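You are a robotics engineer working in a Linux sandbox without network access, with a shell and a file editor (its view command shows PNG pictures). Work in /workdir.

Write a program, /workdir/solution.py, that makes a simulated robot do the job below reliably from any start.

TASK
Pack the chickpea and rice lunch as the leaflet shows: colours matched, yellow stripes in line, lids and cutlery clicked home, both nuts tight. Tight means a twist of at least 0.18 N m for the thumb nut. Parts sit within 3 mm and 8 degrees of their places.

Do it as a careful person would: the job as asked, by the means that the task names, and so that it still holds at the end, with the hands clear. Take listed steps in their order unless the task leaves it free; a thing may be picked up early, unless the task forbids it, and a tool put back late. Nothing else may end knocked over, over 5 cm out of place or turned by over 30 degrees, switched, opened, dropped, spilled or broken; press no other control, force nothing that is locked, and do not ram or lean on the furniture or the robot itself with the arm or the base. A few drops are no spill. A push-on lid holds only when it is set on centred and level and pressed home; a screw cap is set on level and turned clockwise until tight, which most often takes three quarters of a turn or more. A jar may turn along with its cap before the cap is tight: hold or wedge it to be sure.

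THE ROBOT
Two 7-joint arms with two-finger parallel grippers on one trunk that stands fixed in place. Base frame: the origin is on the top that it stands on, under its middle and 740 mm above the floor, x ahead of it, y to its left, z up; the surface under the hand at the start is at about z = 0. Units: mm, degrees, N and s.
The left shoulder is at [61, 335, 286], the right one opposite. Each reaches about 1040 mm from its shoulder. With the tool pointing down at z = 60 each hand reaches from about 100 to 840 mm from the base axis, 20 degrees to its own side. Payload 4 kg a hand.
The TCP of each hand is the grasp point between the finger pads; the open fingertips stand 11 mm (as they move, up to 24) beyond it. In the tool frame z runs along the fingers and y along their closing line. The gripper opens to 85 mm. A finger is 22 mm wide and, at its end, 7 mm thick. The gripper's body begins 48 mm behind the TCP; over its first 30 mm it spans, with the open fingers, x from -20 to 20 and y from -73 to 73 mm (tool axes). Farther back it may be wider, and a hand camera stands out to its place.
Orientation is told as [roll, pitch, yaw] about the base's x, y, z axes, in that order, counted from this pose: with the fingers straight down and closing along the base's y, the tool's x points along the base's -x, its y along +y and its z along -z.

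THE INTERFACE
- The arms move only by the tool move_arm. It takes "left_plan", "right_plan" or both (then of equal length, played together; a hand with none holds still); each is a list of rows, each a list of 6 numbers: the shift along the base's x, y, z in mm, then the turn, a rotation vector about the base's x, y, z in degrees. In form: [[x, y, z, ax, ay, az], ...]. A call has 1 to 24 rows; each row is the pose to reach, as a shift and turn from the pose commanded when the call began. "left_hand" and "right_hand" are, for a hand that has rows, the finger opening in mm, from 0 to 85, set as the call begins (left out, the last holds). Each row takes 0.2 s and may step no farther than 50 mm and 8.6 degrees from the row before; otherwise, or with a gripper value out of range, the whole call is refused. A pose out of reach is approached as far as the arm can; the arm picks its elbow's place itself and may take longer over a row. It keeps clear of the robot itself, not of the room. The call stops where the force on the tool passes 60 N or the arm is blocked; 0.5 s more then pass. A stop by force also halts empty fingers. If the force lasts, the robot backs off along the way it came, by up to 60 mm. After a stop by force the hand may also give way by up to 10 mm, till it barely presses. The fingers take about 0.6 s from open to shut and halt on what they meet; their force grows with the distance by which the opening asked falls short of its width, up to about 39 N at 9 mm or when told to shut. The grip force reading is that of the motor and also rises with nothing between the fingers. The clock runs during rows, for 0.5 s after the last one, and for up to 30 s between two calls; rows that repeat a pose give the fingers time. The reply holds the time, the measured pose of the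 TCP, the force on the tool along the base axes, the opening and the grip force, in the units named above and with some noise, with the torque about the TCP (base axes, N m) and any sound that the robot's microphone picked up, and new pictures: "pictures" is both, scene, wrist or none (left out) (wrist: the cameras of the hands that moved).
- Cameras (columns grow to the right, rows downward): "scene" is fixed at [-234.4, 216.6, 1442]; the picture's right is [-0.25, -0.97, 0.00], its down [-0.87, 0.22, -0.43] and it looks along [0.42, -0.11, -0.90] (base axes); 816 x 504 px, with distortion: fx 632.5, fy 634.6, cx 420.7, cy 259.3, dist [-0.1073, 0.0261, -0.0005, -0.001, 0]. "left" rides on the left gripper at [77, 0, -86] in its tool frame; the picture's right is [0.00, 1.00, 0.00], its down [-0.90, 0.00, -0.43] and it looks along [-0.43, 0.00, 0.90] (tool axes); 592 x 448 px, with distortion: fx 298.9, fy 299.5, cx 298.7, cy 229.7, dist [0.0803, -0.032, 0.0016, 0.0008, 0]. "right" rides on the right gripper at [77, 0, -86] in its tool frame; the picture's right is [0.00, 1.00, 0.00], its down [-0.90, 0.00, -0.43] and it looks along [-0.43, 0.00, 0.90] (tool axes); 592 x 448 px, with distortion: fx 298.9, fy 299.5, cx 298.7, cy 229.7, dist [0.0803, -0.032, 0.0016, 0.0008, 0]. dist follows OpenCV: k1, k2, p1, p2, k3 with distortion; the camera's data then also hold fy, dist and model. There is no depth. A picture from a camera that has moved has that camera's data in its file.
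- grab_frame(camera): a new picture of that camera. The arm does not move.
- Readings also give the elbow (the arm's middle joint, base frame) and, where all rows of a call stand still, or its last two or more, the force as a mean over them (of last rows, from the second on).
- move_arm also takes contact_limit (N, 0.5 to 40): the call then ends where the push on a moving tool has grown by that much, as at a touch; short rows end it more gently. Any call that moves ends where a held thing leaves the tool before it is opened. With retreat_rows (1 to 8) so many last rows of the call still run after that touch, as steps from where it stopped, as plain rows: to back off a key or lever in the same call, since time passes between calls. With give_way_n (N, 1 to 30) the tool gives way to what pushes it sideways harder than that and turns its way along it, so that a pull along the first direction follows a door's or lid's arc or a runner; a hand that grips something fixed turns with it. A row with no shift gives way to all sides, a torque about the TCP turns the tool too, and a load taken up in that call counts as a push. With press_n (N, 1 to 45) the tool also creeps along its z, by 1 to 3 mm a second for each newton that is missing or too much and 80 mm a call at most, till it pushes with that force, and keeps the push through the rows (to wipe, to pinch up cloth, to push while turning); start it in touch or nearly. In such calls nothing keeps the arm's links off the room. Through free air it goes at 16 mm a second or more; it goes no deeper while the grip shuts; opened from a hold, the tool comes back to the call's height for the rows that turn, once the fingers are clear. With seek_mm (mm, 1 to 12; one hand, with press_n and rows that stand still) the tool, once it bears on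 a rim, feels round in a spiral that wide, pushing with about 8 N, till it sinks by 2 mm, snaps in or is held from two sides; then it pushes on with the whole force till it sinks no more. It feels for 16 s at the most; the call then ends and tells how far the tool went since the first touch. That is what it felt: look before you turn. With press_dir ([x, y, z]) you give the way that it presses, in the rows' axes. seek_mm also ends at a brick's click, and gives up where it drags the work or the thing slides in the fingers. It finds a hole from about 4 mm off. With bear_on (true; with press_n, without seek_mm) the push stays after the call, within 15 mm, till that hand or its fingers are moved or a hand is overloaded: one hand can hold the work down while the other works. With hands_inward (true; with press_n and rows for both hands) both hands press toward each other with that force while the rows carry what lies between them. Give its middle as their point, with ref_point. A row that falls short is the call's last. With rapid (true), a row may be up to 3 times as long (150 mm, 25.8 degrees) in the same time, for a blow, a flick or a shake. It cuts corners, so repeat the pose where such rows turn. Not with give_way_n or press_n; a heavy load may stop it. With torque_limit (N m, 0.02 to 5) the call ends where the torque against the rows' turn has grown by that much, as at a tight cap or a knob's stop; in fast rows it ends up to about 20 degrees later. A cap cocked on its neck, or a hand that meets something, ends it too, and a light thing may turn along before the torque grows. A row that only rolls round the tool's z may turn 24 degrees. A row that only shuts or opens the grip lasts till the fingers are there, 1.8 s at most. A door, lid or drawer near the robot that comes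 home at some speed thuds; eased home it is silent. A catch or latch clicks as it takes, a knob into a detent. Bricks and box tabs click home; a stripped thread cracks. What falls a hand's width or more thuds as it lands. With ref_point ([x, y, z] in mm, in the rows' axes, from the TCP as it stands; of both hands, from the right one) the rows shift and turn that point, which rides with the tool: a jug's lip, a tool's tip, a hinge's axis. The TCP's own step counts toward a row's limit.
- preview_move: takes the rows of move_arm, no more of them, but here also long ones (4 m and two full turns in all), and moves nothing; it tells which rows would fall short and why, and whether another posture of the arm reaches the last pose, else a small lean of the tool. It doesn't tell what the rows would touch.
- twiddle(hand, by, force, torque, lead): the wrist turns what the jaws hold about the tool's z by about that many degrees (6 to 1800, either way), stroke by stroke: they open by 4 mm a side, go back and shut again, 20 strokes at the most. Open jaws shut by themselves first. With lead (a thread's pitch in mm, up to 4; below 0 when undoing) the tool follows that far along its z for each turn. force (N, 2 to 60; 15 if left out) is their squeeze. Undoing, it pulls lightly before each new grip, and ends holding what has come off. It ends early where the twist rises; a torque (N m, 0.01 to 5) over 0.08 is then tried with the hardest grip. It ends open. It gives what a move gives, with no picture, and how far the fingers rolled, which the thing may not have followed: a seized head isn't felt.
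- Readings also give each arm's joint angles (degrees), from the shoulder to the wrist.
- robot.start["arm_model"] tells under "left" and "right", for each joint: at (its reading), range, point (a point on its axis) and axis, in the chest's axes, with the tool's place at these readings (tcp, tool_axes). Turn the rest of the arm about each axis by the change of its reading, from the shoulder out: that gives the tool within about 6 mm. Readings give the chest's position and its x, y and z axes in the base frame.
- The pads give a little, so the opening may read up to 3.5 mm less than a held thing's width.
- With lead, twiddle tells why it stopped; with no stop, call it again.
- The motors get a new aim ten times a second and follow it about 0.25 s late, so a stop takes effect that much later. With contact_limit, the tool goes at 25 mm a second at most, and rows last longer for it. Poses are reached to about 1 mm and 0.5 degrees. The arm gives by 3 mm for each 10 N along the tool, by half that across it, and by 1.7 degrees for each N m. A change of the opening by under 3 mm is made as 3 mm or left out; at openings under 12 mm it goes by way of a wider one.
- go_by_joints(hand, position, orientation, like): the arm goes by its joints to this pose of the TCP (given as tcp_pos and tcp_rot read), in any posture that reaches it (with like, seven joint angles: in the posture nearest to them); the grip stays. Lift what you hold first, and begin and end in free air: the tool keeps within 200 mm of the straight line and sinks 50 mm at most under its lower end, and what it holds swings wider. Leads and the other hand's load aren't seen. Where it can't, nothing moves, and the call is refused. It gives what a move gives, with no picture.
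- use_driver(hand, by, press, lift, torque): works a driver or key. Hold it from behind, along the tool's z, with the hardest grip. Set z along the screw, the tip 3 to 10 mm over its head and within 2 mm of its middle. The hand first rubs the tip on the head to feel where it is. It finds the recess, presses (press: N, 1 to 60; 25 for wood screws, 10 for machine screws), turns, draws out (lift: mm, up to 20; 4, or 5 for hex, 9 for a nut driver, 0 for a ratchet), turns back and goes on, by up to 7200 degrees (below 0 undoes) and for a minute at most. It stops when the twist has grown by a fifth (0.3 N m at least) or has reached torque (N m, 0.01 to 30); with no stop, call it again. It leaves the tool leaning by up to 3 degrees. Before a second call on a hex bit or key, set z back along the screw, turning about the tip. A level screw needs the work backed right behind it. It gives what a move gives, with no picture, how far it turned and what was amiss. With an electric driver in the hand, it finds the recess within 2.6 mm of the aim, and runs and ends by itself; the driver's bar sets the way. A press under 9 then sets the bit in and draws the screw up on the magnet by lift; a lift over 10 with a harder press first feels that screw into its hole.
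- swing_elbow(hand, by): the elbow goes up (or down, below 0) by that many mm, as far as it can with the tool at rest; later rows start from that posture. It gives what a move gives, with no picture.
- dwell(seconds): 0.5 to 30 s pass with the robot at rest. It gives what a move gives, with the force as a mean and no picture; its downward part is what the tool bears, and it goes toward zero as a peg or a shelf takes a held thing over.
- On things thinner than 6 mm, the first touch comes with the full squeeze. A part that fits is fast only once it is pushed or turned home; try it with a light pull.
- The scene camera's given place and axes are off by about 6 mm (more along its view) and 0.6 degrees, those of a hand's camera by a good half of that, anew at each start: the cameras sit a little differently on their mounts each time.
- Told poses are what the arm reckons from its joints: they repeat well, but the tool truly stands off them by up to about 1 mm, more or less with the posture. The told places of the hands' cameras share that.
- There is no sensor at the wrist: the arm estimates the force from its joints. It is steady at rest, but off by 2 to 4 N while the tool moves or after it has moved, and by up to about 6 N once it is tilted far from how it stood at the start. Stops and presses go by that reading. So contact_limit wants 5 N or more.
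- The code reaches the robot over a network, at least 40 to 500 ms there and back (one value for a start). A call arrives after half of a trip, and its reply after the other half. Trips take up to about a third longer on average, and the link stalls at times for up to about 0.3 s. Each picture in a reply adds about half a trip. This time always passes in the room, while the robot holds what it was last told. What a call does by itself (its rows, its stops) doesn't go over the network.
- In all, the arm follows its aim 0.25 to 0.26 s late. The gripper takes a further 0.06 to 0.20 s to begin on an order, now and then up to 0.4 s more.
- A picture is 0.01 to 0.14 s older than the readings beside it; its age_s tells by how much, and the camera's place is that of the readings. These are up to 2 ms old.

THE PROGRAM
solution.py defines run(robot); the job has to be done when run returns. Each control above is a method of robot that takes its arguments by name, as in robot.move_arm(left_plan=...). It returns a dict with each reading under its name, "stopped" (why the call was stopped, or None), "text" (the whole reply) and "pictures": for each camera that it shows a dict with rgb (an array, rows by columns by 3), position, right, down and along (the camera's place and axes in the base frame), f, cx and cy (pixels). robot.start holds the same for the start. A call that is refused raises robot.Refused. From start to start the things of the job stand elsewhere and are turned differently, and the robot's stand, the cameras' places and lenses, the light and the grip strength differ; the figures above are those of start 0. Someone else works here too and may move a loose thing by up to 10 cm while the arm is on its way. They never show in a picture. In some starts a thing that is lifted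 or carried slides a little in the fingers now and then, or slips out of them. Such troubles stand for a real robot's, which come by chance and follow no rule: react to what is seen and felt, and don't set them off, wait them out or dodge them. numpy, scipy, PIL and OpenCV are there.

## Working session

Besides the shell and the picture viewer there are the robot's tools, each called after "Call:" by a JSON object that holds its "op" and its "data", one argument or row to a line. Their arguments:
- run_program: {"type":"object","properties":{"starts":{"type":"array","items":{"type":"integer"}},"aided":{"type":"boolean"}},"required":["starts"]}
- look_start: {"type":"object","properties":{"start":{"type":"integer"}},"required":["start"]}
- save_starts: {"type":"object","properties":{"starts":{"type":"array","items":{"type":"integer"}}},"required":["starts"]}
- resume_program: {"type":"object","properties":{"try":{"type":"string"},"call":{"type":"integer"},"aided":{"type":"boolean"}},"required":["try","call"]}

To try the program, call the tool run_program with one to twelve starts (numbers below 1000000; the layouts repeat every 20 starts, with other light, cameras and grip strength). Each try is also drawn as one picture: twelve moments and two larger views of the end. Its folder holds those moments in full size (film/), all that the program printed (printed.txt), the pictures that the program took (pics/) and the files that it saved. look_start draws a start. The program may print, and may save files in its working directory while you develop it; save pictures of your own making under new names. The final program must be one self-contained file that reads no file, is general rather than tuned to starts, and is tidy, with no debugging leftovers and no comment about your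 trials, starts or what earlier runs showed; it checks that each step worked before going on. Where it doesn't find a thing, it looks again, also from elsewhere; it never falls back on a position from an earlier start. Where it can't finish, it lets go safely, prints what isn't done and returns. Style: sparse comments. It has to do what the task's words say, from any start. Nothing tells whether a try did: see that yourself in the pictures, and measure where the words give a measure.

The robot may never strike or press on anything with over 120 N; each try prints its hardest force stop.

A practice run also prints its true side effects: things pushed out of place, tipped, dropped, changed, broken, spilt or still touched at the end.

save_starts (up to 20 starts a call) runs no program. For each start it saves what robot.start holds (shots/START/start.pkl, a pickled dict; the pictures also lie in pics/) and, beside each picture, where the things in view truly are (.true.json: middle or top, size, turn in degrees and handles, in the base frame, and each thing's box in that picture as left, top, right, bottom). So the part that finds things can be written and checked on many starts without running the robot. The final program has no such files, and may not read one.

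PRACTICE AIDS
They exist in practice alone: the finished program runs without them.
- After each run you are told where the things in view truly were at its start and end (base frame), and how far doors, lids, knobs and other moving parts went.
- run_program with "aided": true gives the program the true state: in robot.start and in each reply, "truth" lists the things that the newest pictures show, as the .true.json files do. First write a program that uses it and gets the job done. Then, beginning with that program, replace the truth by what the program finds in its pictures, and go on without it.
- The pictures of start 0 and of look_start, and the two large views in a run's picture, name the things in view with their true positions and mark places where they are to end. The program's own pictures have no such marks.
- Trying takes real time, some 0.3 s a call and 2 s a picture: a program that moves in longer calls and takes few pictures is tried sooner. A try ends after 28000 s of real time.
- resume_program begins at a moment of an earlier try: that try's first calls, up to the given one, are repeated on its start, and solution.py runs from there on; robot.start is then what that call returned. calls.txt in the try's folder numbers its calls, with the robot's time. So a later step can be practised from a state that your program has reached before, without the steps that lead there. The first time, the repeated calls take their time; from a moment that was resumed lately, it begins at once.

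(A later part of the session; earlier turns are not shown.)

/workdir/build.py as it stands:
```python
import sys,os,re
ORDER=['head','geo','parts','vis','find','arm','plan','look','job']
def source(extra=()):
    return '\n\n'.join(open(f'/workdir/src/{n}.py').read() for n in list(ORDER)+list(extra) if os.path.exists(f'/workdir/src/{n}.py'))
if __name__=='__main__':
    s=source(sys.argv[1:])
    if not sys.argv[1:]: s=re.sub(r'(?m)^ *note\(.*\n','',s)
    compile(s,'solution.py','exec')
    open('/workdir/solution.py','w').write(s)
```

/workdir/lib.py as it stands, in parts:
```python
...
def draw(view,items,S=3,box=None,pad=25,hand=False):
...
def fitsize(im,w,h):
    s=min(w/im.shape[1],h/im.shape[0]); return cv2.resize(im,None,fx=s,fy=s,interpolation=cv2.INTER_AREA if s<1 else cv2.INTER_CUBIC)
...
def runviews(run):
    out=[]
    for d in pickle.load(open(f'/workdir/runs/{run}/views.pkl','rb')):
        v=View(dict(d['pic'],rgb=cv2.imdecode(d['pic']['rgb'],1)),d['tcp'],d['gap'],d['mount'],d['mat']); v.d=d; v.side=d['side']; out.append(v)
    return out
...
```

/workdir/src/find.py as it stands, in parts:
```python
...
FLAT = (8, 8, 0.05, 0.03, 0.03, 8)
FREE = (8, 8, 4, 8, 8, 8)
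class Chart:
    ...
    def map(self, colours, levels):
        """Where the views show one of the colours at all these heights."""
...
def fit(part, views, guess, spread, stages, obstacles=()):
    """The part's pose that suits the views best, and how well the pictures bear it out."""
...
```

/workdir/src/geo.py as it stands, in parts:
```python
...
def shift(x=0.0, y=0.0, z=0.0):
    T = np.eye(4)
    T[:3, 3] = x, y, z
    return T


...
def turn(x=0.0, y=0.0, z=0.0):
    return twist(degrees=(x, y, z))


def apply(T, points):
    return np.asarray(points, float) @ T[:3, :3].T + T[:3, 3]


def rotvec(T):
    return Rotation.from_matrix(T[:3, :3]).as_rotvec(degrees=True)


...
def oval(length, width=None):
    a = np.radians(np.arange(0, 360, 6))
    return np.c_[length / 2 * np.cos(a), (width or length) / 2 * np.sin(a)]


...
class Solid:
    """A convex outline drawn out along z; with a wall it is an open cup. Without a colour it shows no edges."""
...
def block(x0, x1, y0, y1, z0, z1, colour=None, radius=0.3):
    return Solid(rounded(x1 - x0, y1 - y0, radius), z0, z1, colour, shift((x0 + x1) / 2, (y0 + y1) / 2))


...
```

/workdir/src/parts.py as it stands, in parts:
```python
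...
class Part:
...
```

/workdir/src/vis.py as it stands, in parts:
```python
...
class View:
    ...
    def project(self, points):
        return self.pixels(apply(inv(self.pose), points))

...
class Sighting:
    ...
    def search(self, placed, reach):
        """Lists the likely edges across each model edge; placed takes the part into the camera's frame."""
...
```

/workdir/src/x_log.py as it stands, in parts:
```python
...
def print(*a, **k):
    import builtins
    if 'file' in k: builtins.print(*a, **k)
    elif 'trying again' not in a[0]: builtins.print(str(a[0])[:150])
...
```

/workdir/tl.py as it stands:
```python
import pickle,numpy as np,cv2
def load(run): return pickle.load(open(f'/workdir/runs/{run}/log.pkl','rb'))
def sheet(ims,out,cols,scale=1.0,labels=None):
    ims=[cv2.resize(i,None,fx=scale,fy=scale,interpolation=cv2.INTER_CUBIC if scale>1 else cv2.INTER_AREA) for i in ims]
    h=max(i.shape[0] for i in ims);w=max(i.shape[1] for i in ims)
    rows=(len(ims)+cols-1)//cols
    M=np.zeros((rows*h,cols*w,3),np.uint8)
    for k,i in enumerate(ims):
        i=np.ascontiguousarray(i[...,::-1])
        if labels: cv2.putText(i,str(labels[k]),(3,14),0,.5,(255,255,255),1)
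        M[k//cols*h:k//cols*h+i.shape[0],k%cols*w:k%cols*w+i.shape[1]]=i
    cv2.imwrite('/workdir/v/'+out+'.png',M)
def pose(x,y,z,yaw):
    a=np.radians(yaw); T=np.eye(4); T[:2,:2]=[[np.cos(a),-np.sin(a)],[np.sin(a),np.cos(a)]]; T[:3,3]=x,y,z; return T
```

```bash
cd /workdir && grep "^measure" runs/02[12]_*/log.txt | sed 's#runs/02._##; s#/log.txt:measure##' | python3 -c "
import sys,re
for l in sys.stdin:
    t=float(re.search(r' t([\d.]+)\]',l).group(1)); z=float(re.search(r'\[\S+ \S+ (\S+)',l).group(1))
    if t>=4 or abs(z-6)>4: print(l.strip())
" | sed 's/ y-*[0-9.]* t0.0//' | cut -c1-110
```

```text
start26 white tub [227.8 657.1 6.3 y18.7 t5.7] 0.78 [227.9 659.7 6.0] 0.55
start26 green pot [152.6 -253.6 -0.1 y-1.6 t0.4] 0.85 [152.7 -253.4 -0.0] 0.84
start26 fork [256.7 198.5 7.3 y-90.9 t6.2] 0.79 [256.3 198.4 6.0] 0.75
start28 white lid [179.4 200.4 4.5 y7.3 t7.2] 0.98 [178.3 200.4 6.0] 0.84
start28 red lid [182.8 447.4 4.2 y96.7 t5.4] 0.90 [180.7 447.3 6.0] 0.47
start28 orange pot [219.4 -298.9 0.4 y-0.9 t0.4] 0.91 [219.5 -299.1 0.0] 0.90
start28 fork [358.6 146.9 5.3 y106.2 t21.4] 0.42 [357.0 142.9 6.0] 0.42
start28 spoon [258.0 171.6 11.4 y-90.0 t9.3] 0.87 [258.5 171.9 6.0] 0.73
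start30 white tub [330.1 695.8 0.4 y104.3 t0.1] 0.80 [330.0 695.7 0.0] 0.79
start30 green pot [180.5 79.3 3.8 y-2.2 t12.7] 0.87 [178.7 79.4 6.0] 0.43
start30 orange pot [261.3 -253.6 0.4 y-1.8 t0.2] 0.95 [261.3 -253.6 0.0] 0.94
start30 blue pot [342.5 -231.1 5.5 y-2.6 t17.1] 0.85 [342.6 -233.2 6.0] 0.32
start30 yellow cap [187.4 -191.6 6.2 y1.0 t14.4] 0.96 [185.6 -191.3 6.0] 0.71
start30 nut [184.1 -30.6 3.4 y-1.3 t25.6] 0.78 [180.2 -30.6 6.0] 0.29
start30 nut [182.3 313.1 1.2 y1.2 t8.0] 0.72 [180.3 314.3 0.0] 0.59
start30 spoon [221.3 195.9 11.2 y35.1 t12.6] 0.84 [221.4 195.5 6.0] 0.70
start33 white tub [328.4 599.7 6.5 y54.0 t5.7] 0.72 [328.4 603.4 6.0] 0.58
start33 white lid [179.3 227.5 5.0 y93.2 t5.4] 0.99 [179.4 227.6 6.0] 0.73
start33 red lid [304.3 374.4 9.0 y88.4 t9.9] 0.36 [305.4 373.0 6.0] 0.40
start33 blue pot [175.1 -189.2 2.9 y-1.2 t11.6] 0.73 [171.9 -189.2 -0.0] 0.42
start33 blue cap [311.7 -295.6 3.4 y1.2 t10.5] 0.92 [312.1 -297.7 6.0] 0.74
start33 yellow cap [463.9 -303.8 0.7 y-0.9 t1.2] 0.91 [463.7 -304.2 0.0] 0.89
start33 spoon [178.7 59.6 0.6 y-91.7 t23.1] 0.63 [181.3 59.5 0.0] 0.51
start33 spoon [177.9 58.2 1.4 y-89.5 t1.0] 0.83 [178.0 57.9 0.0] 0.78
start36 white tub [401.2 561.0 5.6 y39.7 t4.8] 0.76 [401.4 563.7 6.0] 0.60
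start36 red tub [186.8 410.8 5.5 y153.7 t7.3] 0.71 [185.3 413.5 6.0] 0.27
start36 blue cap [189.1 102.2 6.2 y-1.0 t16.3] 0.83 [186.3 102.5 6.0] 0.62
start36 yellow cap [238.5 -335.8 5.9 y-0.4 t14.0] 0.94 [238.3 -337.9 6.0] 0.75
start36 yellow cap [246.5 -347.7 4.1 y-0.7 t9.5] 0.97 [247.2 -347.3 6.0] 0.57
start36 fork [191.4 -57.7 7.1 y-108.0 t4.4] 0.79 [191.2 -57.2 6.0] 0.80
start37 orange pot [181.9 -54.8 4.4 y-11.4 t15.1] 0.87 [180.3 -54.7 6.0] 0.38
start37 blue pot [413.7 -303.3 -2.1 y-4.4 t1.2] 0.63 [413.3 -304.4 -0.0] 0.60
start37 orange cap [321.8 -50.7 5.4 y-2.9 t8.1] 0.65 [322.1 -51.8 6.0] 0.61
start37 spoon [188.9 188.8 9.0 y-143.0 t10.5] 0.75 [189.3 187.7 6.0] 0.64
start39 red tub [174.5 501.1 4.7 y17.5 t6.8] 0.68 [171.2 502.0 6.0] 0.34
start39 red lid [179.5 183.3 5.2 y2.9 t9.4] 0.95 [178.1 183.4 6.0] 0.81
start39 blue pot [185.9 -169.8 4.9 y-7.4 t18.4] 0.80 [182.0 -170.1 6.0] 0.25
start39 green cap [181.7 -393.8 0.7 y-2.0 t1.7] 0.94 [181.1 -394.3 0.0] 0.85
start39 green cap [179.6 -407.3 0.9 y1.1 t1.3] 0.86 [179.0 -406.5 0.0] 0.81
start29 white tub [328.6 624.9 4.7 y136.5 t4.3] 0.76 [328.4 627.9 6.0] 0.65
start29 red tub [185.1 304.9 5.2 y50.8 t6.9] 0.92 [181.2 304.8 6.0] 0.42
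start29 blue pot [362.8 -225.1 -0.3 y-1.5 t8.6] 0.67 [365.3 -226.1 -0.0] 0.55
start29 blue pot [362.6 -224.3 0.3 y3.4 t9.8] 0.68 [365.1 -225.7 -0.0] 0.56
start29 blue pot [363.5 -221.9 -2.5 y-3.7 t5.9] 0.62 [365.2 -225.3 0.0] 0.52
start29 blue pot [362.6 -224.7 0.2 y2.5 t9.8] 0.68 [365.1 -225.9 -0.0] 0.53
start29 orange pot [180.3 -158.5 3.3 y-3.2 t12.4] 0.77 [179.6 -157.2 6.0] 0.34
start29 blue cap [180.9 -15.9 3.3 y0.6 t18.3] 0.78 [177.6 -16.4 6.0] 0.60
start29 green cap [184.2 65.7 4.3 y-0.8 t15.1] 0.86 [181.6 65.7 6.0] 0.69
start29 fork [316.0 141.7 20.1 y81.1 t42.6] 0.43 [316.1 143.0 6.0] 0.39
start29 fork [315.0 139.0 7.3 y-90.2 t22.5] 0.56 [315.3 139.4 6.0] 0.58
start40 orange cap [183.7 -132.4 5.4 y-1.1 t12.6] 0.87 [182.4 -132.7 6.0] 0.59
start40 yellow cap [180.1 -233.7 4.6 y0.7 t11.5] 0.94 [179.8 -233.5 6.0] 0.63
start40 blue cap [281.5 -395.8 4.1 y0.3 t9.8] 0.90 [282.1 -396.7 6.0] 0.68
start40 nut [182.1 233.0 1.3 y-0.5 t10.1] 0.84 [180.6 234.7 0.0] 0.81
start40 fork [349.5 258.1 13.8 y89.7 t29.9] 0.51 [349.8 261.3 6.0] 0.62
start40 fork [346.9 261.1 7.1 y90.5 t7.7] 0.77 [346.3 260.7 6.0] 0.70
start41 white tub [304.6 621.2 5.4 y155.5 t4.0] 0.76 [304.6 623.2 6.0] 0.61
start41 blue pot [180.4 -68.0 3.5 y0.4 t13.0] 0.72 [176.5 -69.4 6.0] 0.38
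start41 nut [184.1 278.9 3.5 y2.4 t25.6] 0.55 [182.7 278.4 6.0] 0.19
start41 fork [314.2 139.9 6.9 y-90.1 t5.1] 0.80 [314.8 140.2 6.0] 0.79
start42 white lid [187.1 354.1 6.1 y89.6 t6.4] 0.92 [189.0 354.3 6.0] 0.57
start42 white lid [189.0 354.0 5.8 y89.3 t6.4] 0.86 [192.4 353.8 6.0] 0.49
start42 orange pot [275.4 -290.5 2.3 y-3.4 t10.3] 0.80 [275.5 -294.8 0.0] 0.55
start42 green cap [180.0 -198.0 3.8 y-0.1 t11.1] 0.87 [180.2 -198.2 6.0] 0.58
start42 blue cap [199.2 -273.6 3.8 y-0.6 t10.7] 0.88 [199.2 -273.9 6.0] 0.67
start42 fork [380.4 247.7 8.3 y-83.3 t23.6] 0.58 [379.9 246.9 6.0] 0.51
start43 red tub [184.2 373.2 4.7 y54.2 t6.8] 0.91 [179.7 372.1 6.0] 0.78
start43 orange pot [185.9 173.7 4.7 y-1.1 t15.5] 0.92 [184.7 173.6 6.0] 0.45
start43 orange cap [189.2 -80.4 6.1 y-2.3 t14.4] 0.82 [187.9 -80.6 6.0] 0.51
start43 yellow cap [187.0 -271.4 4.0 y2.1 t10.8] 0.95 [187.2 -271.5 6.0] 0.54
start43 nut [182.3 107.9 3.6 y-0.8 t20.9] 0.76 [177.1 107.6 6.0] 0.35
start43 fork [321.4 163.4 6.6 y-89.2 t7.3] 0.69 [322.2 163.6 6.0] 0.70
start44 orange cap [181.3 54.2 6.8 y-1.7 t16.2] 0.95 [179.9 54.3 6.0] 0.74
start44 yellow cap [275.7 -301.4 4.6 y1.5 t9.4] 0.94 [275.5 -303.1 6.0] 0.82
start44 green cap [184.2 -171.0 5.3 y-1.1 t15.2] 0.91 [183.1 -170.7 6.0] 0.70
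start44 fork [306.3 129.0 7.0 y-89.2 t6.0] 0.76 [306.1 128.7 6.0] 0.72
start45 white tub [237.8 601.6 5.5 y105.4 t8.6] 0.87 [238.3 603.7 6.0] 0.28
start45 blue pot [182.1 -239.5 3.3 y-3.9 t12.7] 0.75 [178.5 -240.8 6.0] 0.46
start45 orange pot [181.1 220.8 4.2 y-5.3 t12.4] 0.96 [180.3 220.2 6.0] 0.41
start45 orange cap [243.3 -302.0 0.5 y-0.1 t1.2] 0.91 [243.5 -301.7 0.0] 0.90
start45 yellow cap [331.3 -285.8 4.8 y1.4 t9.8] 0.96 [331.1 -287.4 6.0] 0.83
start45 nut [187.8 355.8 4.7 y-1.3 t35.9] 0.75 [188.8 356.5 6.0] 0.21
start45 nut [182.1 346.0 2.2 y-2.5 t5.5] 0.80 [180.9 345.9 0.0] 0.76
start45 spoon [185.2 20.1 7.7 y-39.7 t21.4] 0.70 [186.1 21.5 6.0] 0.64
start45 spoon [184.3 18.2 6.6 y-36.4 t6.0] 0.85 [184.6 18.0 6.0] 0.74
start51 orange pot [131.7 45.5 4.7 y-5.0 t12.4] 0.58 [128.6 45.6 6.0] 0.30
start51 orange pot [132.0 45.3 3.7 y-1.7 t13.5] 0.93 [129.3 45.8 6.0] 0.49
start51 orange cap [138.6 -132.8 6.1 y-1.8 t15.8] 0.95 [137.0 -132.9 6.0] 0.74
start51 fork [144.4 -36.5 6.6 y147.1 t5.5] 0.69 [143.6 -36.1 6.0] 0.69
start51 fork [153.3 -35.2 6.2 y148.0 t4.5] 0.71 [153.4 -34.6 6.0] 0.66
start51 spoon [133.7 195.5 3.7 y-102.7 t11.9] 0.86 [132.2 195.6 6.0] 0.80
```

```bash
cd /workdir && cat >> lib.py <<'E'
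def measures(run):
    """(name, view ids, old line) for every measure event"""
    import re
    out=[]; ids=[]
    for l in open(f'/workdir/runs/{run}/log.txt'):
        if l.startswith('  view'): ids.append(int(l.split()[1]))
        elif l.startswith('measure'): out.append((l[8:l.index(' [')],ids[-2:],l.strip()))
    return out
E
python3 - <<'E'
from lib import *
for r in ('021_start28','021_start30','021_start37','022_start40','022_start42','022_start29','022_start45','021_start33'):
    for n,ids,l in measures(r):
        if n in('fork','spoon'): print(r,ids,l[8:])
E
grep -o '"name": "lunch \(fork\|spoon\)"[^}]*}' shots/8/pics/000_scene.true.json | head; sed -n 60,80p lib.py
```

```text
021_start28 [136, 137] fork [358.6 146.9 5.3 y106.2 t21.4] 0.42 [357.0 142.9 6.0 y108.9 t0.0] 0.42
021_start28 [140, 141] fork [358.5 140.5 2.5 y-71.5 t2.6] 0.80 [358.5 140.8 0.0 y-71.6 t0.0] 0.76
021_start28 [147, 148] spoon [258.0 171.6 11.4 y-90.0 t9.3] 0.87 [258.5 171.9 6.0 y-89.9 t0.0] 0.73
021_start30 [144, 145] fork [315.3 191.1 7.1 y-90.3 t3.4] 0.81 [315.3 190.5 6.0 y-90.5 t0.0] 0.79
021_start30 [151, 152] spoon [221.3 195.9 11.2 y35.1 t12.6] 0.84 [221.4 195.5 6.0 y35.4 t0.0] 0.70
021_start37 [146, 147] fork [330.1 129.9 6.7 y100.7 t1.6] 0.76 [330.1 130.0 6.0 y100.8 t0.0] 0.77
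021_start37 [153, 154] spoon [188.9 188.8 9.0 y-143.0 t10.5] 0.75 [189.3 187.7 6.0 y-144.1 t0.0] 0.64
022_start40 [160, 161] fork [349.5 258.1 13.8 y89.7 t29.9] 0.51 [349.8 261.3 6.0 y92.1 t0.0] 0.62
022_start40 [165, 166] fork [346.9 261.1 7.1 y90.5 t7.7] 0.77 [346.3 260.7 6.0 y90.1 t0.0] 0.70
022_start40 [172, 173] spoon [210.0 -7.4 8.2 y164.4 t1.8] 0.82 [209.3 -7.4 6.0 y164.4 t0.0] 0.76
022_start42 [147, 148] fork [380.4 247.7 8.3 y-83.3 t23.6] 0.58 [379.9 246.9 6.0 y-82.7 t0.0] 0.51
022_start42 [152, 153] fork [376.1 245.9 7.7 y-80.5 t3.3] 0.85 [376.3 245.7 6.0 y-80.6 t0.0] 0.83
022_start42 [156, 157] fork [331.6 51.7 6.3 y-90.4 t2.3] 0.67 [331.8 51.8 6.0 y-90.5 t0.0] 0.66
022_start42 [163, 164] spoon [218.2 183.2 7.7 y-168.2 t1.7] 0.82 [217.8 183.0 6.0 y-168.2 t0.0] 0.76
022_start29 [179, 180] fork [316.0 141.7 20.1 y81.1 t42.6] 0.43 [316.1 143.0 6.0 y86.4 t0.0] 0.39
022_start29 [183, 184] fork [315.0 139.0 7.3 y-90.2 t22.5] 0.56 [315.3 139.4 6.0 y-89.6 t0.0] 0.58
022_start45 [150, 151] fork [315.1 140.6 6.4 y-89.9 t2.2] 0.81 [314.9 140.9 6.0 y-89.8 t0.0] 0.80
022_start45 [157, 158] spoon [185.2 20.1 7.7 y-39.7 t21.4] 0.70 [186.1 21.5 6.0 y-39.4 t0.0] 0.64
022_start45 [162, 163] spoon [184.3 18.2 6.6 y-36.4 t6.0] 0.85 [184.6 18.0 6.0 y-36.7 t0.0] 0.74
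021_start33 [146, 147] fork [318.7 187.1 8.3 y-16.4 t2.5] 0.77 [317.9 187.3 6.0 y-16.3 t0.0] 0.77
021_start33 [152, 153] fork [318.0 187.7 7.1 y-16.3 t3.7] 0.72 [318.2 188.1 6.0 y-16.4 t0.0] 0.70
021_start33 [159, 160] spoon [178.7 59.6 0.6 y-91.7 t23.1] 0.63 [181.3 59.5 0.0 y-92.3 t0.0] 0.51
021_start33 [164, 165] spoon [177.9 58.2 1.4 y-89.5 t1.0] 0.83 [178.0 57.9 0.0 y-89.5 t0.0] 0.78
"name": "lunch spoon", "centre": [257.0, 172.0, 12.0], "size": [130.0, 29.0, 11.0], "yaw": -90.0, "tilt": 0, "foot_top_z": [6.0, 17.0], "box": [334, 299, 400, 327]}
"name": "lunch fork", "centre": [357.0, 140.0, 12.0], "size": [131.0, 24.0, 11.0], "yaw": -72.0, "tilt": 0, "foot_top_z": [6.0, 17.0], "box": [367, 265, 435, 278]}
    K,packed,load=state_of(v); items=[]; obs=[]
    if load: items.append((load,v.tool@v.d['hold'],[])); obs=[(s,v.tool@v.d['hold']) for s in load.solids]
    if packed[0].pose is not None: items.append((Assembly(packed),packed[0].pose,obs))
    items+=[(p,p.pose,obs) for p in K if p not in packed and p.pose is not None and distance(p.pose,v.tool)<200]
    return draw(v,items,S,box or [0,0,592,448])
def measures(run):
    """(name, view ids, old line) for every measure event"""
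    import re
    out=[]; ids=[]
    for l in open(f'/workdir/runs/{run}/log.txt'):
        if l.startswith('  view'): ids.append(int(l.split()[1]))
        elif l.startswith('measure'): out.append((l[8:l.index(' [')],ids[-2:],l.strip()))
    return out
```

```bash
cd /workdir && cat > t11.py <<'E'
from lib import *
import re,sys
def flatpose(l):
    m=re.findall(r'\[(\S+) (\S+) (\S+) y(\S+) t',l)[1]; x,y,z,a=map(float,m); return shift(x,y,z)@turn(z=a)
ims=[]
for r,n,k in (('021_start28','spoon',0),('021_start30','spoon',0),('022_start42','spoon',0),('022_start29','fork',1),('022_start40','fork',1),('022_start42','fork',1)):
    V=runviews(r); _,ids,l=[m for m in measures(r) if m[0]==n][k]
    p=Part(n,'white' if n=='spoon' else 'black'); pose=flatpose(l)
    v=V[ids[1]]
    u=v.project(apply(pose,p.skin)); box=[*np.maximum(u.min(0)-12,0),*(u.max(0)+12)]
    ims.append(fitsize(draw(v,[(p,pose,[])],4,box),300,900))
sheet(ims,'a',6)
E
python3 t11.py
```

```text
(no output)
```

View /workdir/v/a.png

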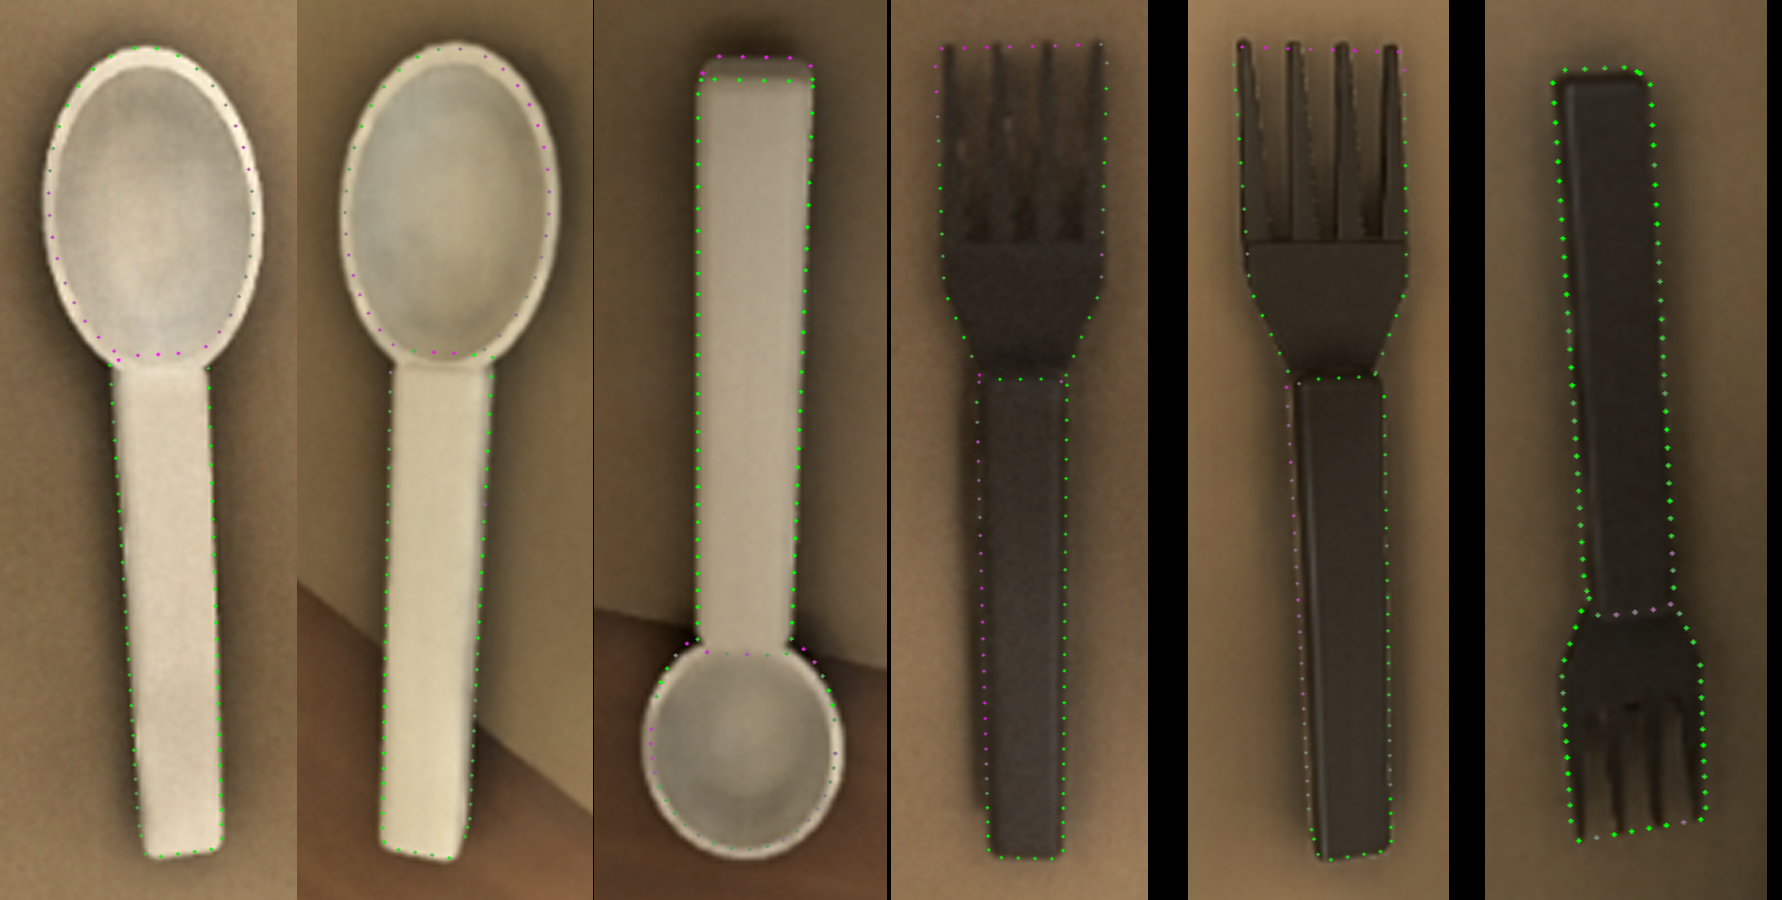

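```bash
cd /workdir && cat > t12.py <<'E'
from lib import *
import re,sys,os
kind=sys.argv[1]
def flatpose(l):
    m=re.findall(r'\[(\S+) (\S+) (\S+) y(\S+) t',l)[1]; x,y,z,a=map(float,m); return shift(x,y,6)@turn(z=a)
E=[]
for r in sorted(os.listdir('runs')):
    if r[:3] in('021','022') and os.path.exists(f'runs/{r}/views.pkl'):
        ms=[m for m in measures(r) if m[0]==kind]
        ms=[m for m in ms if flatpose(m[2])[0,3]>205 and float(m[2].split()[-1])>0.5]
        if ms:
            V=runviews(r); _,ids,l=ms[-1]; E.append(([V[i] for i in ids],flatpose(l))); del V
print(len(E))
def mk(q):
    p=Part(kind,'white' if kind=='spoon' else 'black'); c=p.colour
    if kind=='spoon':
        x0,x1,w,h,lo,cx,L,W,top,low=q
        p.solids=[block(x0,x1,-w,w,lo,h,c,2),Solid(oval(L,W),low,top,c,shift(cx))]
    else:
        x0,x1,w,h,lo,xs,W,x2,top,low=q
        p.solids=[block(x0,x1,-w,w,lo,h,c,2),Solid([(20,-6),(xs,-W),(x2,-W),(x2,W),(xs,W),(20,6)],low,top,c)]
    return p
q=np.array([-65,24,7,10,0,43.5,43,29,9,5.] if kind=='spoon' else [-65,22,6.7,10,0,34,11.5,65,5,2.])
def score(q,full=False):
    p=mk(q); s=[fit(p,v,g,FLAT,(1.5,1))[1] for v,g in E]
    return s if full else np.mean(s)
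best=score(q); print(best)
for step in (1.0,0.5,0.25):
    for rep in range(2):
        for k in range(1,len(q)):
            for d in (step,-step):
                moved=False
                while True:
                    t=q.copy(); t[k]+=d
                    if t[9]>t[8]-1.1 or t[4]<0 or t[9]<0: break
                    s=score(t)
                    if s>best+0.001: best,q,moved=s,t,True
                    else: break
                if moved: break
        print(step,best,q,flush=True)
p=mk(q)
for v,g in E:
    a,sa=fit(p,v,g,FLAT,(2,1)); b,sb=fit(p,v,a,FREE,(3,1.5,1)); print('%.2f %.2f'%(sa,sb),(inv(a)@b)[:3,3],rotvec(inv(a)@b))
E
(timeout 550 python3 t12.py spoon > v/sp.txt 2>&1 &) ; timeout 550 python3 t12.py fork; sleep 5; cat v/sp.txt
```

```text
13
0.7341306624468084
1.0 0.7388779436765325 [-65.   22.    6.7  10.    1.   34.   11.5  65.    5.    2. ]
1.0 0.7388779436765325 [-65.   22.    6.7  10.    1.   34.   11.5  65.    5.    2. ]
0.5 0.7423768410869104 [-65.   22.    6.7  10.    1.5  34.   11.5  65.5   5.    2. ]
0.5 0.7423768410869104 [-65.   22.    6.7  10.    1.5  34.   11.5  65.5   5.    2. ]
0.25 0.743455205746471 [-65.    22.     6.7   10.     1.75  34.    11.5   65.5    5.     2.  ]
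0.25 0.743455205746471 [-65.    22.     6.7   10.     1.75  34.    11.5   65.5    5.     2.  ]
0.76 0.79 [-0.08  0.46  0.68] [ 4.93  2.99 -0.04]
0.75 0.79 [ 0.28  0.19 -2.03] [0.13 0.84 0.03]
0.80 0.82 [-0.35  0.14  1.08] [2.65 2.09 0.1 ]
0.71 0.72 [ 0.07 -0.38  1.18] [-3.55  1.82  0.11]
0.76 0.76 [ 0.03 -0.1  -0.44] [-0.7   0.58  0.  ]
0.82 0.83 [-0.31 -0.02 -0.54] [-0.08  0.36 -0.  ]
0.58 0.59 [0.07 0.28 0.09] [ 1.62  0.17 -0.14]
0.74 0.80 [ 0.11 -0.45 -0.03] [-4.28  0.86  0.09]
0.80 0.80 [0.12 0.05 0.49] [ 0.03 -0.03 -0.01]
0.66 0.66 [ 0.04 -0.28  0.34] [-2.51 -0.49  0.11]
0.71 0.71 [ 0.2  -0.12  0.56] [-1.44  0.11  0.07]
0.73 0.55 [-0.35  0.48  3.39] [-2.33  6.87  0.18]
0.81 0.83 [0.05 0.08 0.09] [ 1.07  0.2  -0.01]
9
0.7482561286851113
1.0 0.8840766987040938 [-65.   22.    7.   10.    5.   43.5  44.   31.    9.    7. ]
1.0 0.9337616113660273 [-65.   22.    7.   10.    7.   43.5  45.   31.   11.    9. ]
0.5 0.9462678269742645 [-65.   22.5   7.   10.    6.5  43.5  44.5  31.   11.    9.5]
0.5 0.9481981585324062 [-65.   23.    7.   10.    6.5  43.5  44.5  31.   11.    9.5]
0.25 0.9481981585324062 [-65.   23.    7.   10.    6.5  43.5  44.5  31.   11.    9.5]
0.25 0.9481981585324062 [-65.   23.    7.   10.    6.5  43.5  44.5  31.   11.    9.5]
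0.93 0.94 [-0.04 -0.1  -0.43] [-0.33 -0.48  0.06]
0.95 0.95 [ 0.07 -0.36  0.38] [-2.04 -0.53 -0.12]
0.95 0.95 [ 0.1  -0.16  1.44] [-1.87  2.14 -0.12]
0.96 0.95 [ 0.16 -0.    0.85] [-0.05  1.37 -0.01]
0.95 0.94 [0.07 0.11 0.93] [ 0.55  1.32 -0.06]
0.95 0.95 [ 0.03 -0.1   1.  ] [0.01 1.35 0.13]
0.94 0.94 [0.14 0.08 0.87] [ 0.39  1.4  -0.03]
0.95 0.95 [ 0.2   0.02 -0.62] [ 0.07 -0.36 -0.01]
0.95 0.96 [ 0.33 -0.06  0.36] [-0.36  1.24  0.02]
```

```bash
cd /workdir && grep -E "^  (hop|down)" runs/022_start29/log.txt | sed -n 3,22p | cut -c1-110; echo; awk '/^===== red tub/{p=1} /^===== (white|red) lid/{p=0} p' runs/022_start40/log.txt | grep -E "measure|held|hold|hop|down" | cut -c1-130;  awk '/^===== red tub/{p=1} /^===== (white|red) lid/{p=0} p' runs/022_start42/log.txt | grep -E "measure|held|hold|hop|down" | cut -c1-130 | head -8
```

```text
  hop 0 0 [0.3 0.7 5.1 y-0.4 t0.3] [0.8, 1.0, -0.5]
  hop 1.20 0.00 [0.1 1.8 5.1 y-0.2 t0.3] [1.1, -0.6, -0.3]
  hop 0.60 1.04 [-0.3 1.2 4.6 y-0.2 t0.8] [-1.3, -2.4, 4.2]
  hop -0.60 1.04 [-0.4 0.2 5.0 y-0.2 t0.4] [2.4, -1.1, -1.0]
  hop -1.20 0.00 [0.1 0.1 5.2 y-0.0 t0.4] [3.5, -0.4, 0.0]
  hop -0.60 -1.04 [0.5 0.8 4.8 y-0.1 t0.7] [1.8, 0.8, -1.4]
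  hop 0.60 -1.04 [0.6 1.3 4.9 y0.1 t0.4] [1.0, 0.8, 0.2]
  hop 2.40 0.00 [0.6 1.9 5.4 y-0.1 t0.1] [-1.5, -0.1, -0.4]
  hop 1.94 1.41 [-0.4 1.8 5.1 y-0.3 t0.0] [-0.3, -0.1, -0.4]
  hop 0.74 2.28 [-0.7 1.5 4.7 y-0.2 t0.4] [0.5, -3.4, -0.7]
  hop -0.74 2.28 [-0.9 0.5 4.9 y-0.1 t0.4] [1.1, -3.4, -1.9]
  hop -1.94 1.41 [-0.8 0.1 4.5 y0.0 t0.8] [2.5, -0.2, -0.4]
  hop -2.40 0.00 [0.5 -0.8 4.3 y-0.1 t0.6] [4.2, -0.4, -1.1]
  hop -1.94 -1.41 [0.8 -1.4 5.1 y-0.1 t0.3] [0.7, 2.7, -0.5]
  hop -0.74 -2.28 [0.8 -0.5 5.1 y-0.1 t0.5] [1.2, 2.4, -1.6]
  hop 0.74 -2.28 [1.3 0.6 4.9 y-0.1 t0.6] [-0.8, 2.3, -1.0]
  hop 1.94 -1.41 [1.7 1.0 5.4 y0.0 t0.3] [-2.9, 2.8, -0.1]
  hop 0 0 [-0.1 0.7 4.7 y-0.4 t0.5] [0.4, 0.7, -0.7]
  hop 1.20 0.00 [0.4 1.4 4.8 y-0.3 t0.3] [1.3, -0.6, -1.3]
  hop 0.60 1.04 [-0.8 1.2 4.4 y0.2 t0.6] [0.9, 1.4, -0.9]

measure red tub [535.4 248.0 2.8 y96.0 t0.4] 0.74 [535.3 248.0 0.0 y95.4 t0.0] 0.78
held (0.32 0.11 -0.04) 0.44
hold 0.48 (0.00 0.05 -0.04) 0.48 (0.19 0.18 -6.40) 0.27 0.58
hold 0.38 (-0.02 0.03 -0.04) 0.39 (0.99 0.21 -6.77) 0.36 0.56
  hop 0 0 [-0.0 0.2 0.8 y0.0 t0.2] [-1.1, 1.7, -1.6]
  down [-0.2 0.2 -6.0 y0.0 t0.0] [0.4, 2.1, 2.0]
measure white tub [332.8 494.6 7.0 y149.9 t0.2] 0.79 [332.8 494.6 6.0 y149.9 t0.0] 0.75
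held (-0.21 0.22 -0.10) 0.63
hold 0.60 (0.02 0.05 0.05) 0.62 (-1.07 0.04 1.02) 0.55 0.68
hold 0.60 (0.17 0.06 0.03) 0.63 (0.06 0.06 0.22) 0.10 0.62
  hop 0 0 [-0.2 -0.1 1.0 y-0.2 t0.0] [-1.9, 2.0, -2.0]
  down [-0.6 -0.2 0.8 y-0.0 t0.2] [-2.6, 2.2, -0.5]
measure red tub [195.6 456.8 6.7 y15.2 t2.6] 0.84 [195.0 458.1 6.0 y15.3 t0.0] 0.77
held (0.35 0.00 0.33) 0.60
hold 0.51 (-0.35 0.27 -0.03) 0.57 (-1.48 0.20 -0.05) 1.81 0.69
hold 0.54 (-0.41 0.08 -0.02) 0.60 (-2.00 0.16 -0.76) 2.51 0.78
  hop 0 0 [0.1 -0.9 2.9 y0.1 t0.5] [0.9, -1.4, 2.6]
  down [0.7 -0.6 2.7 y-0.1 t0.7] [1.6, -0.5, 1.2]
```

```bash
cd /workdir && for r in 022_start41 022_start29 021_start30; do grep -n "preview_move" runs/$r/replies.txt | grep short | cut -c1-420; grep -B1 "cannot get there" runs/$r/log.txt | grep =====; done; awk '/^===== nut/{p=1} /^===== tighten/{p=0} p' runs/022_start41/log.txt | grep -v turned | cut -c1-140 | sed -n 18,34p
```

```text
7406:504 preview_move {} => right hand would fall short: row 24 (row 24: the arm would meet the other arm; short by 10.0 mm and 0.0 degrees; no clear posture reaches the last pose from here; it does with the tool turned by [-2.0, 14.0, 6.0] degrees about the base axes)
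7407:505 preview_move {} => right hand would fall short: row 24 (row 24: the arm would meet the other arm; short by 12.0 mm and 0.0 degrees; no clear posture reaches the last pose from here; it does with the tool turned by [-5.0, 13.0, 4.0] degrees about the base axes)
7408:506 preview_move {} => right hand would fall short: row 24 (row 24: the arm would meet the other arm; short by 12.0 mm and 0.0 degrees; no clear posture reaches the last pose from here; it does with the tool turned by [1.0, 13.0, 7.0] degrees about the base axes)
===== nut 11.20 right [8.5 -8.5 29.3 y135.0 t30.0] False
===== nut 11.70 right [10.4 -6.0 29.3 y150.0 t30.0] False
===== nut 11.87 right [6.0 -10.4 30.7 y120.0 t30.0] False
1404:105 preview_move {} => right hand would fall short: row 24 (row 24: the arm would meet the other arm; short by 4.0 mm and 0.0 degrees; no clear posture reaches the last pose from here; it does with the tool turned by [-1.0, 15.0, 3.0] degrees about the base axes)
===== red tub 4.55 right [-0.0 -17.1 46.5 y90.0 t20.0] True
7688:516 preview_move {} => right hand would fall short: row 24 (row 24: the arm would meet the other arm; short by 13.0 mm and 0.0 degrees; no clear posture reaches the last pose from here; it does with the tool turned by [-5.0, 13.0, 5.0] degrees about the base axes)
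7689:517 preview_move {} => right hand would fall short: row 24 (row 24: the arm would meet the other arm; short by 15.0 mm and 0.0 degrees; no clear posture reaches the last pose from here; it does with the tool turned by [-8.0, 12.0, 5.0] degrees about the base axes)
7690:518 preview_move {} => right hand would fall short: row 24 (row 24: the arm would meet the other arm; short by 5.0 mm and 0.0 degrees; no clear posture reaches the last pose from here; it does with the tool turned by [-1.0, 14.0, 6.0] degrees about the base axes)
===== nut 11.44 right [7.1 -4.1 32.4 y150.0 t20.0] False
===== nut 11.28 right [7.9 -2.1 31.3 y165.0 t20.0] False
===== nut 11.36 right [5.8 -5.8 33.2 y135.0 t20.0] False
  down [0.0 -0.5 5.4 y-0.2 t0.2] [-0.6, -1.1, 0.8]
===== nut 11.20 right [8.5 -8.5 29.3 y135.0 t30.0] False
TROUBLE the right arm cannot get there
===== nut 11.70 right [10.4 -6.0 29.3 y150.0 t30.0] False
TROUBLE the right arm cannot get there
===== nut 11.87 right [6.0 -10.4 30.7 y120.0 t30.0] False
TROUBLE the right arm cannot get there
===== nut 12.00 right [14.9 -4.0 28.4 y165.0 t40.0] False
  view 133 call 510 right [142.6 281.7 155.9 y168.1 t18.0] (-0.16 0.11 -0.01) [73, 43, -2, 74, -17, 56, -76]
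  view 134 call 512 right [194.4 271.5 90.8 y168.1 t18.0] (0.05 -0.31 -0.08) [67, 49, -4, 76, -18, 50, -69]
measure nut [184.1 278.9 3.5 y2.4 t25.6] 0.55 [182.7 278.4 6.0 y3.6 t0.0] 0.19
  view 135 call 518 right [185.4 274.2 35.6 y168.8 t17.4] (-0.12 0.09 0.18) [68, 54, -4, 76, -18, 46, -68]
before [-0.8 0.4 -0.0 y-0.0 t0.0] 0.40
grip nut 26.60 25.20 [0.0, 2.0, 0.9]
  view 136 call 519 right [185.6 274.2 35.5 y168.8 t17.3] (0.08 0.09 0.08) [68, 54, -4, 76, -18, 46, -68]
held (-0.44 -0.12 0.08) 0.50
put down nut [464.7 346.0 34.2 y15.1 t39.8]
```

```bash
cd /workdir && cat t7.py; cat th.py | head -30
```

```text
from lib import *
import sys
from multiprocessing import Pool
class R: 
    start=pickle.load(open('shots/0/start.pkl','rb'))
def one(st):
    V,M=surveyviews(st); J=Packer(R); J.ground=Ground(Chart(V)); J.fixtures+=J.ground.leaflet; t0=time.time()
    for p,(n,pose) in zip(J.parts,pickle.load(open(f'v/found{st}.pkl','rb'))): p.pose=pose if tilt_of(pose)>5 else levelled(pose,MAT if pose[2,3]>1 else 0)
    out=[]
    for kinds in STEPS:
        while parts:=[p for p in J.loose() if p.kind in kinds]:
            (cost,hand,grip,seat),part=min(((J.choose(p,J.hands),p) for p in parts),key=lambda c:c[0][0])
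            if cost>2.5: out.append(f"{part.name}:{cost:.1f}"+(f"{hand.side[0]}{180-tilt_of(grip):.0f}" if hand else "")+f"{np.round(part.pose[:2,3]).astype(int)}")
            J.busy=hand; part.pose=(seat or J.seats(part)[0]).pose; J.packed.append(part)
    return f"{st} {time.time()-t0:.0f}s "+' '.join(out)
if __name__=='__main__':
    for r in Pool(4).imap(one,list(map(int,sys.argv[1:])) or range(20)): print(r,flush=True)
from lib import *
import sys
class H(Hand):
    def __init__(s): pass
for run in sys.argv[1:]:
    V=runviews(run); log=open(f'runs/{run}/log.txt').read().split('\n')
    tag={}
    for l in log:
        if l.startswith('  view'): cur=int(l.split()[1])
        if l.startswith(('held','hold')): tag[cur]=l[:4]
    h=H(); rows=[]
    for i in sorted(tag):
        v=V[i]; K,packed,load=state_of(v)
        if tag[i]=='held':
            h.load,h.hold=load,v.d['hold']; c,fresh=h.fit_load(v,FIRM,(3,1.5,1)); h.hold=h.slid(c); ref=i; continue
        cam=inv(v.pose)@v.tool
        s=Sighting(v,h.load,v.tool@h.hold); s.search(cam@h.hold,3); s0=s.support(cam@h.hold).mean()
        best=[]
        for dz in (0,-3,3,6):
            keep=h.hold; h.hold=h.slid(np.array([0,0,dz,0,0,0.])); x,sup=h.fit_load(v,SLIDING,(4,2,1,1)); new=h.slid(x); h.hold=keep
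            best.append((sup,np.sqrt(np.mean(s.travel(cam@new)**2)),x+[0,0,dz,0,0,0]))
        sup,mv,x=max(best,key=lambda b:b[0])
        if mv>1.2 or sup-s0>0.2: print(run,i,h.load.name,'fresh %.2f s0 %.2f best %.2f moved %.1f px'%(fresh,s0,sup,mv),x[[0,2,4,5]])
```

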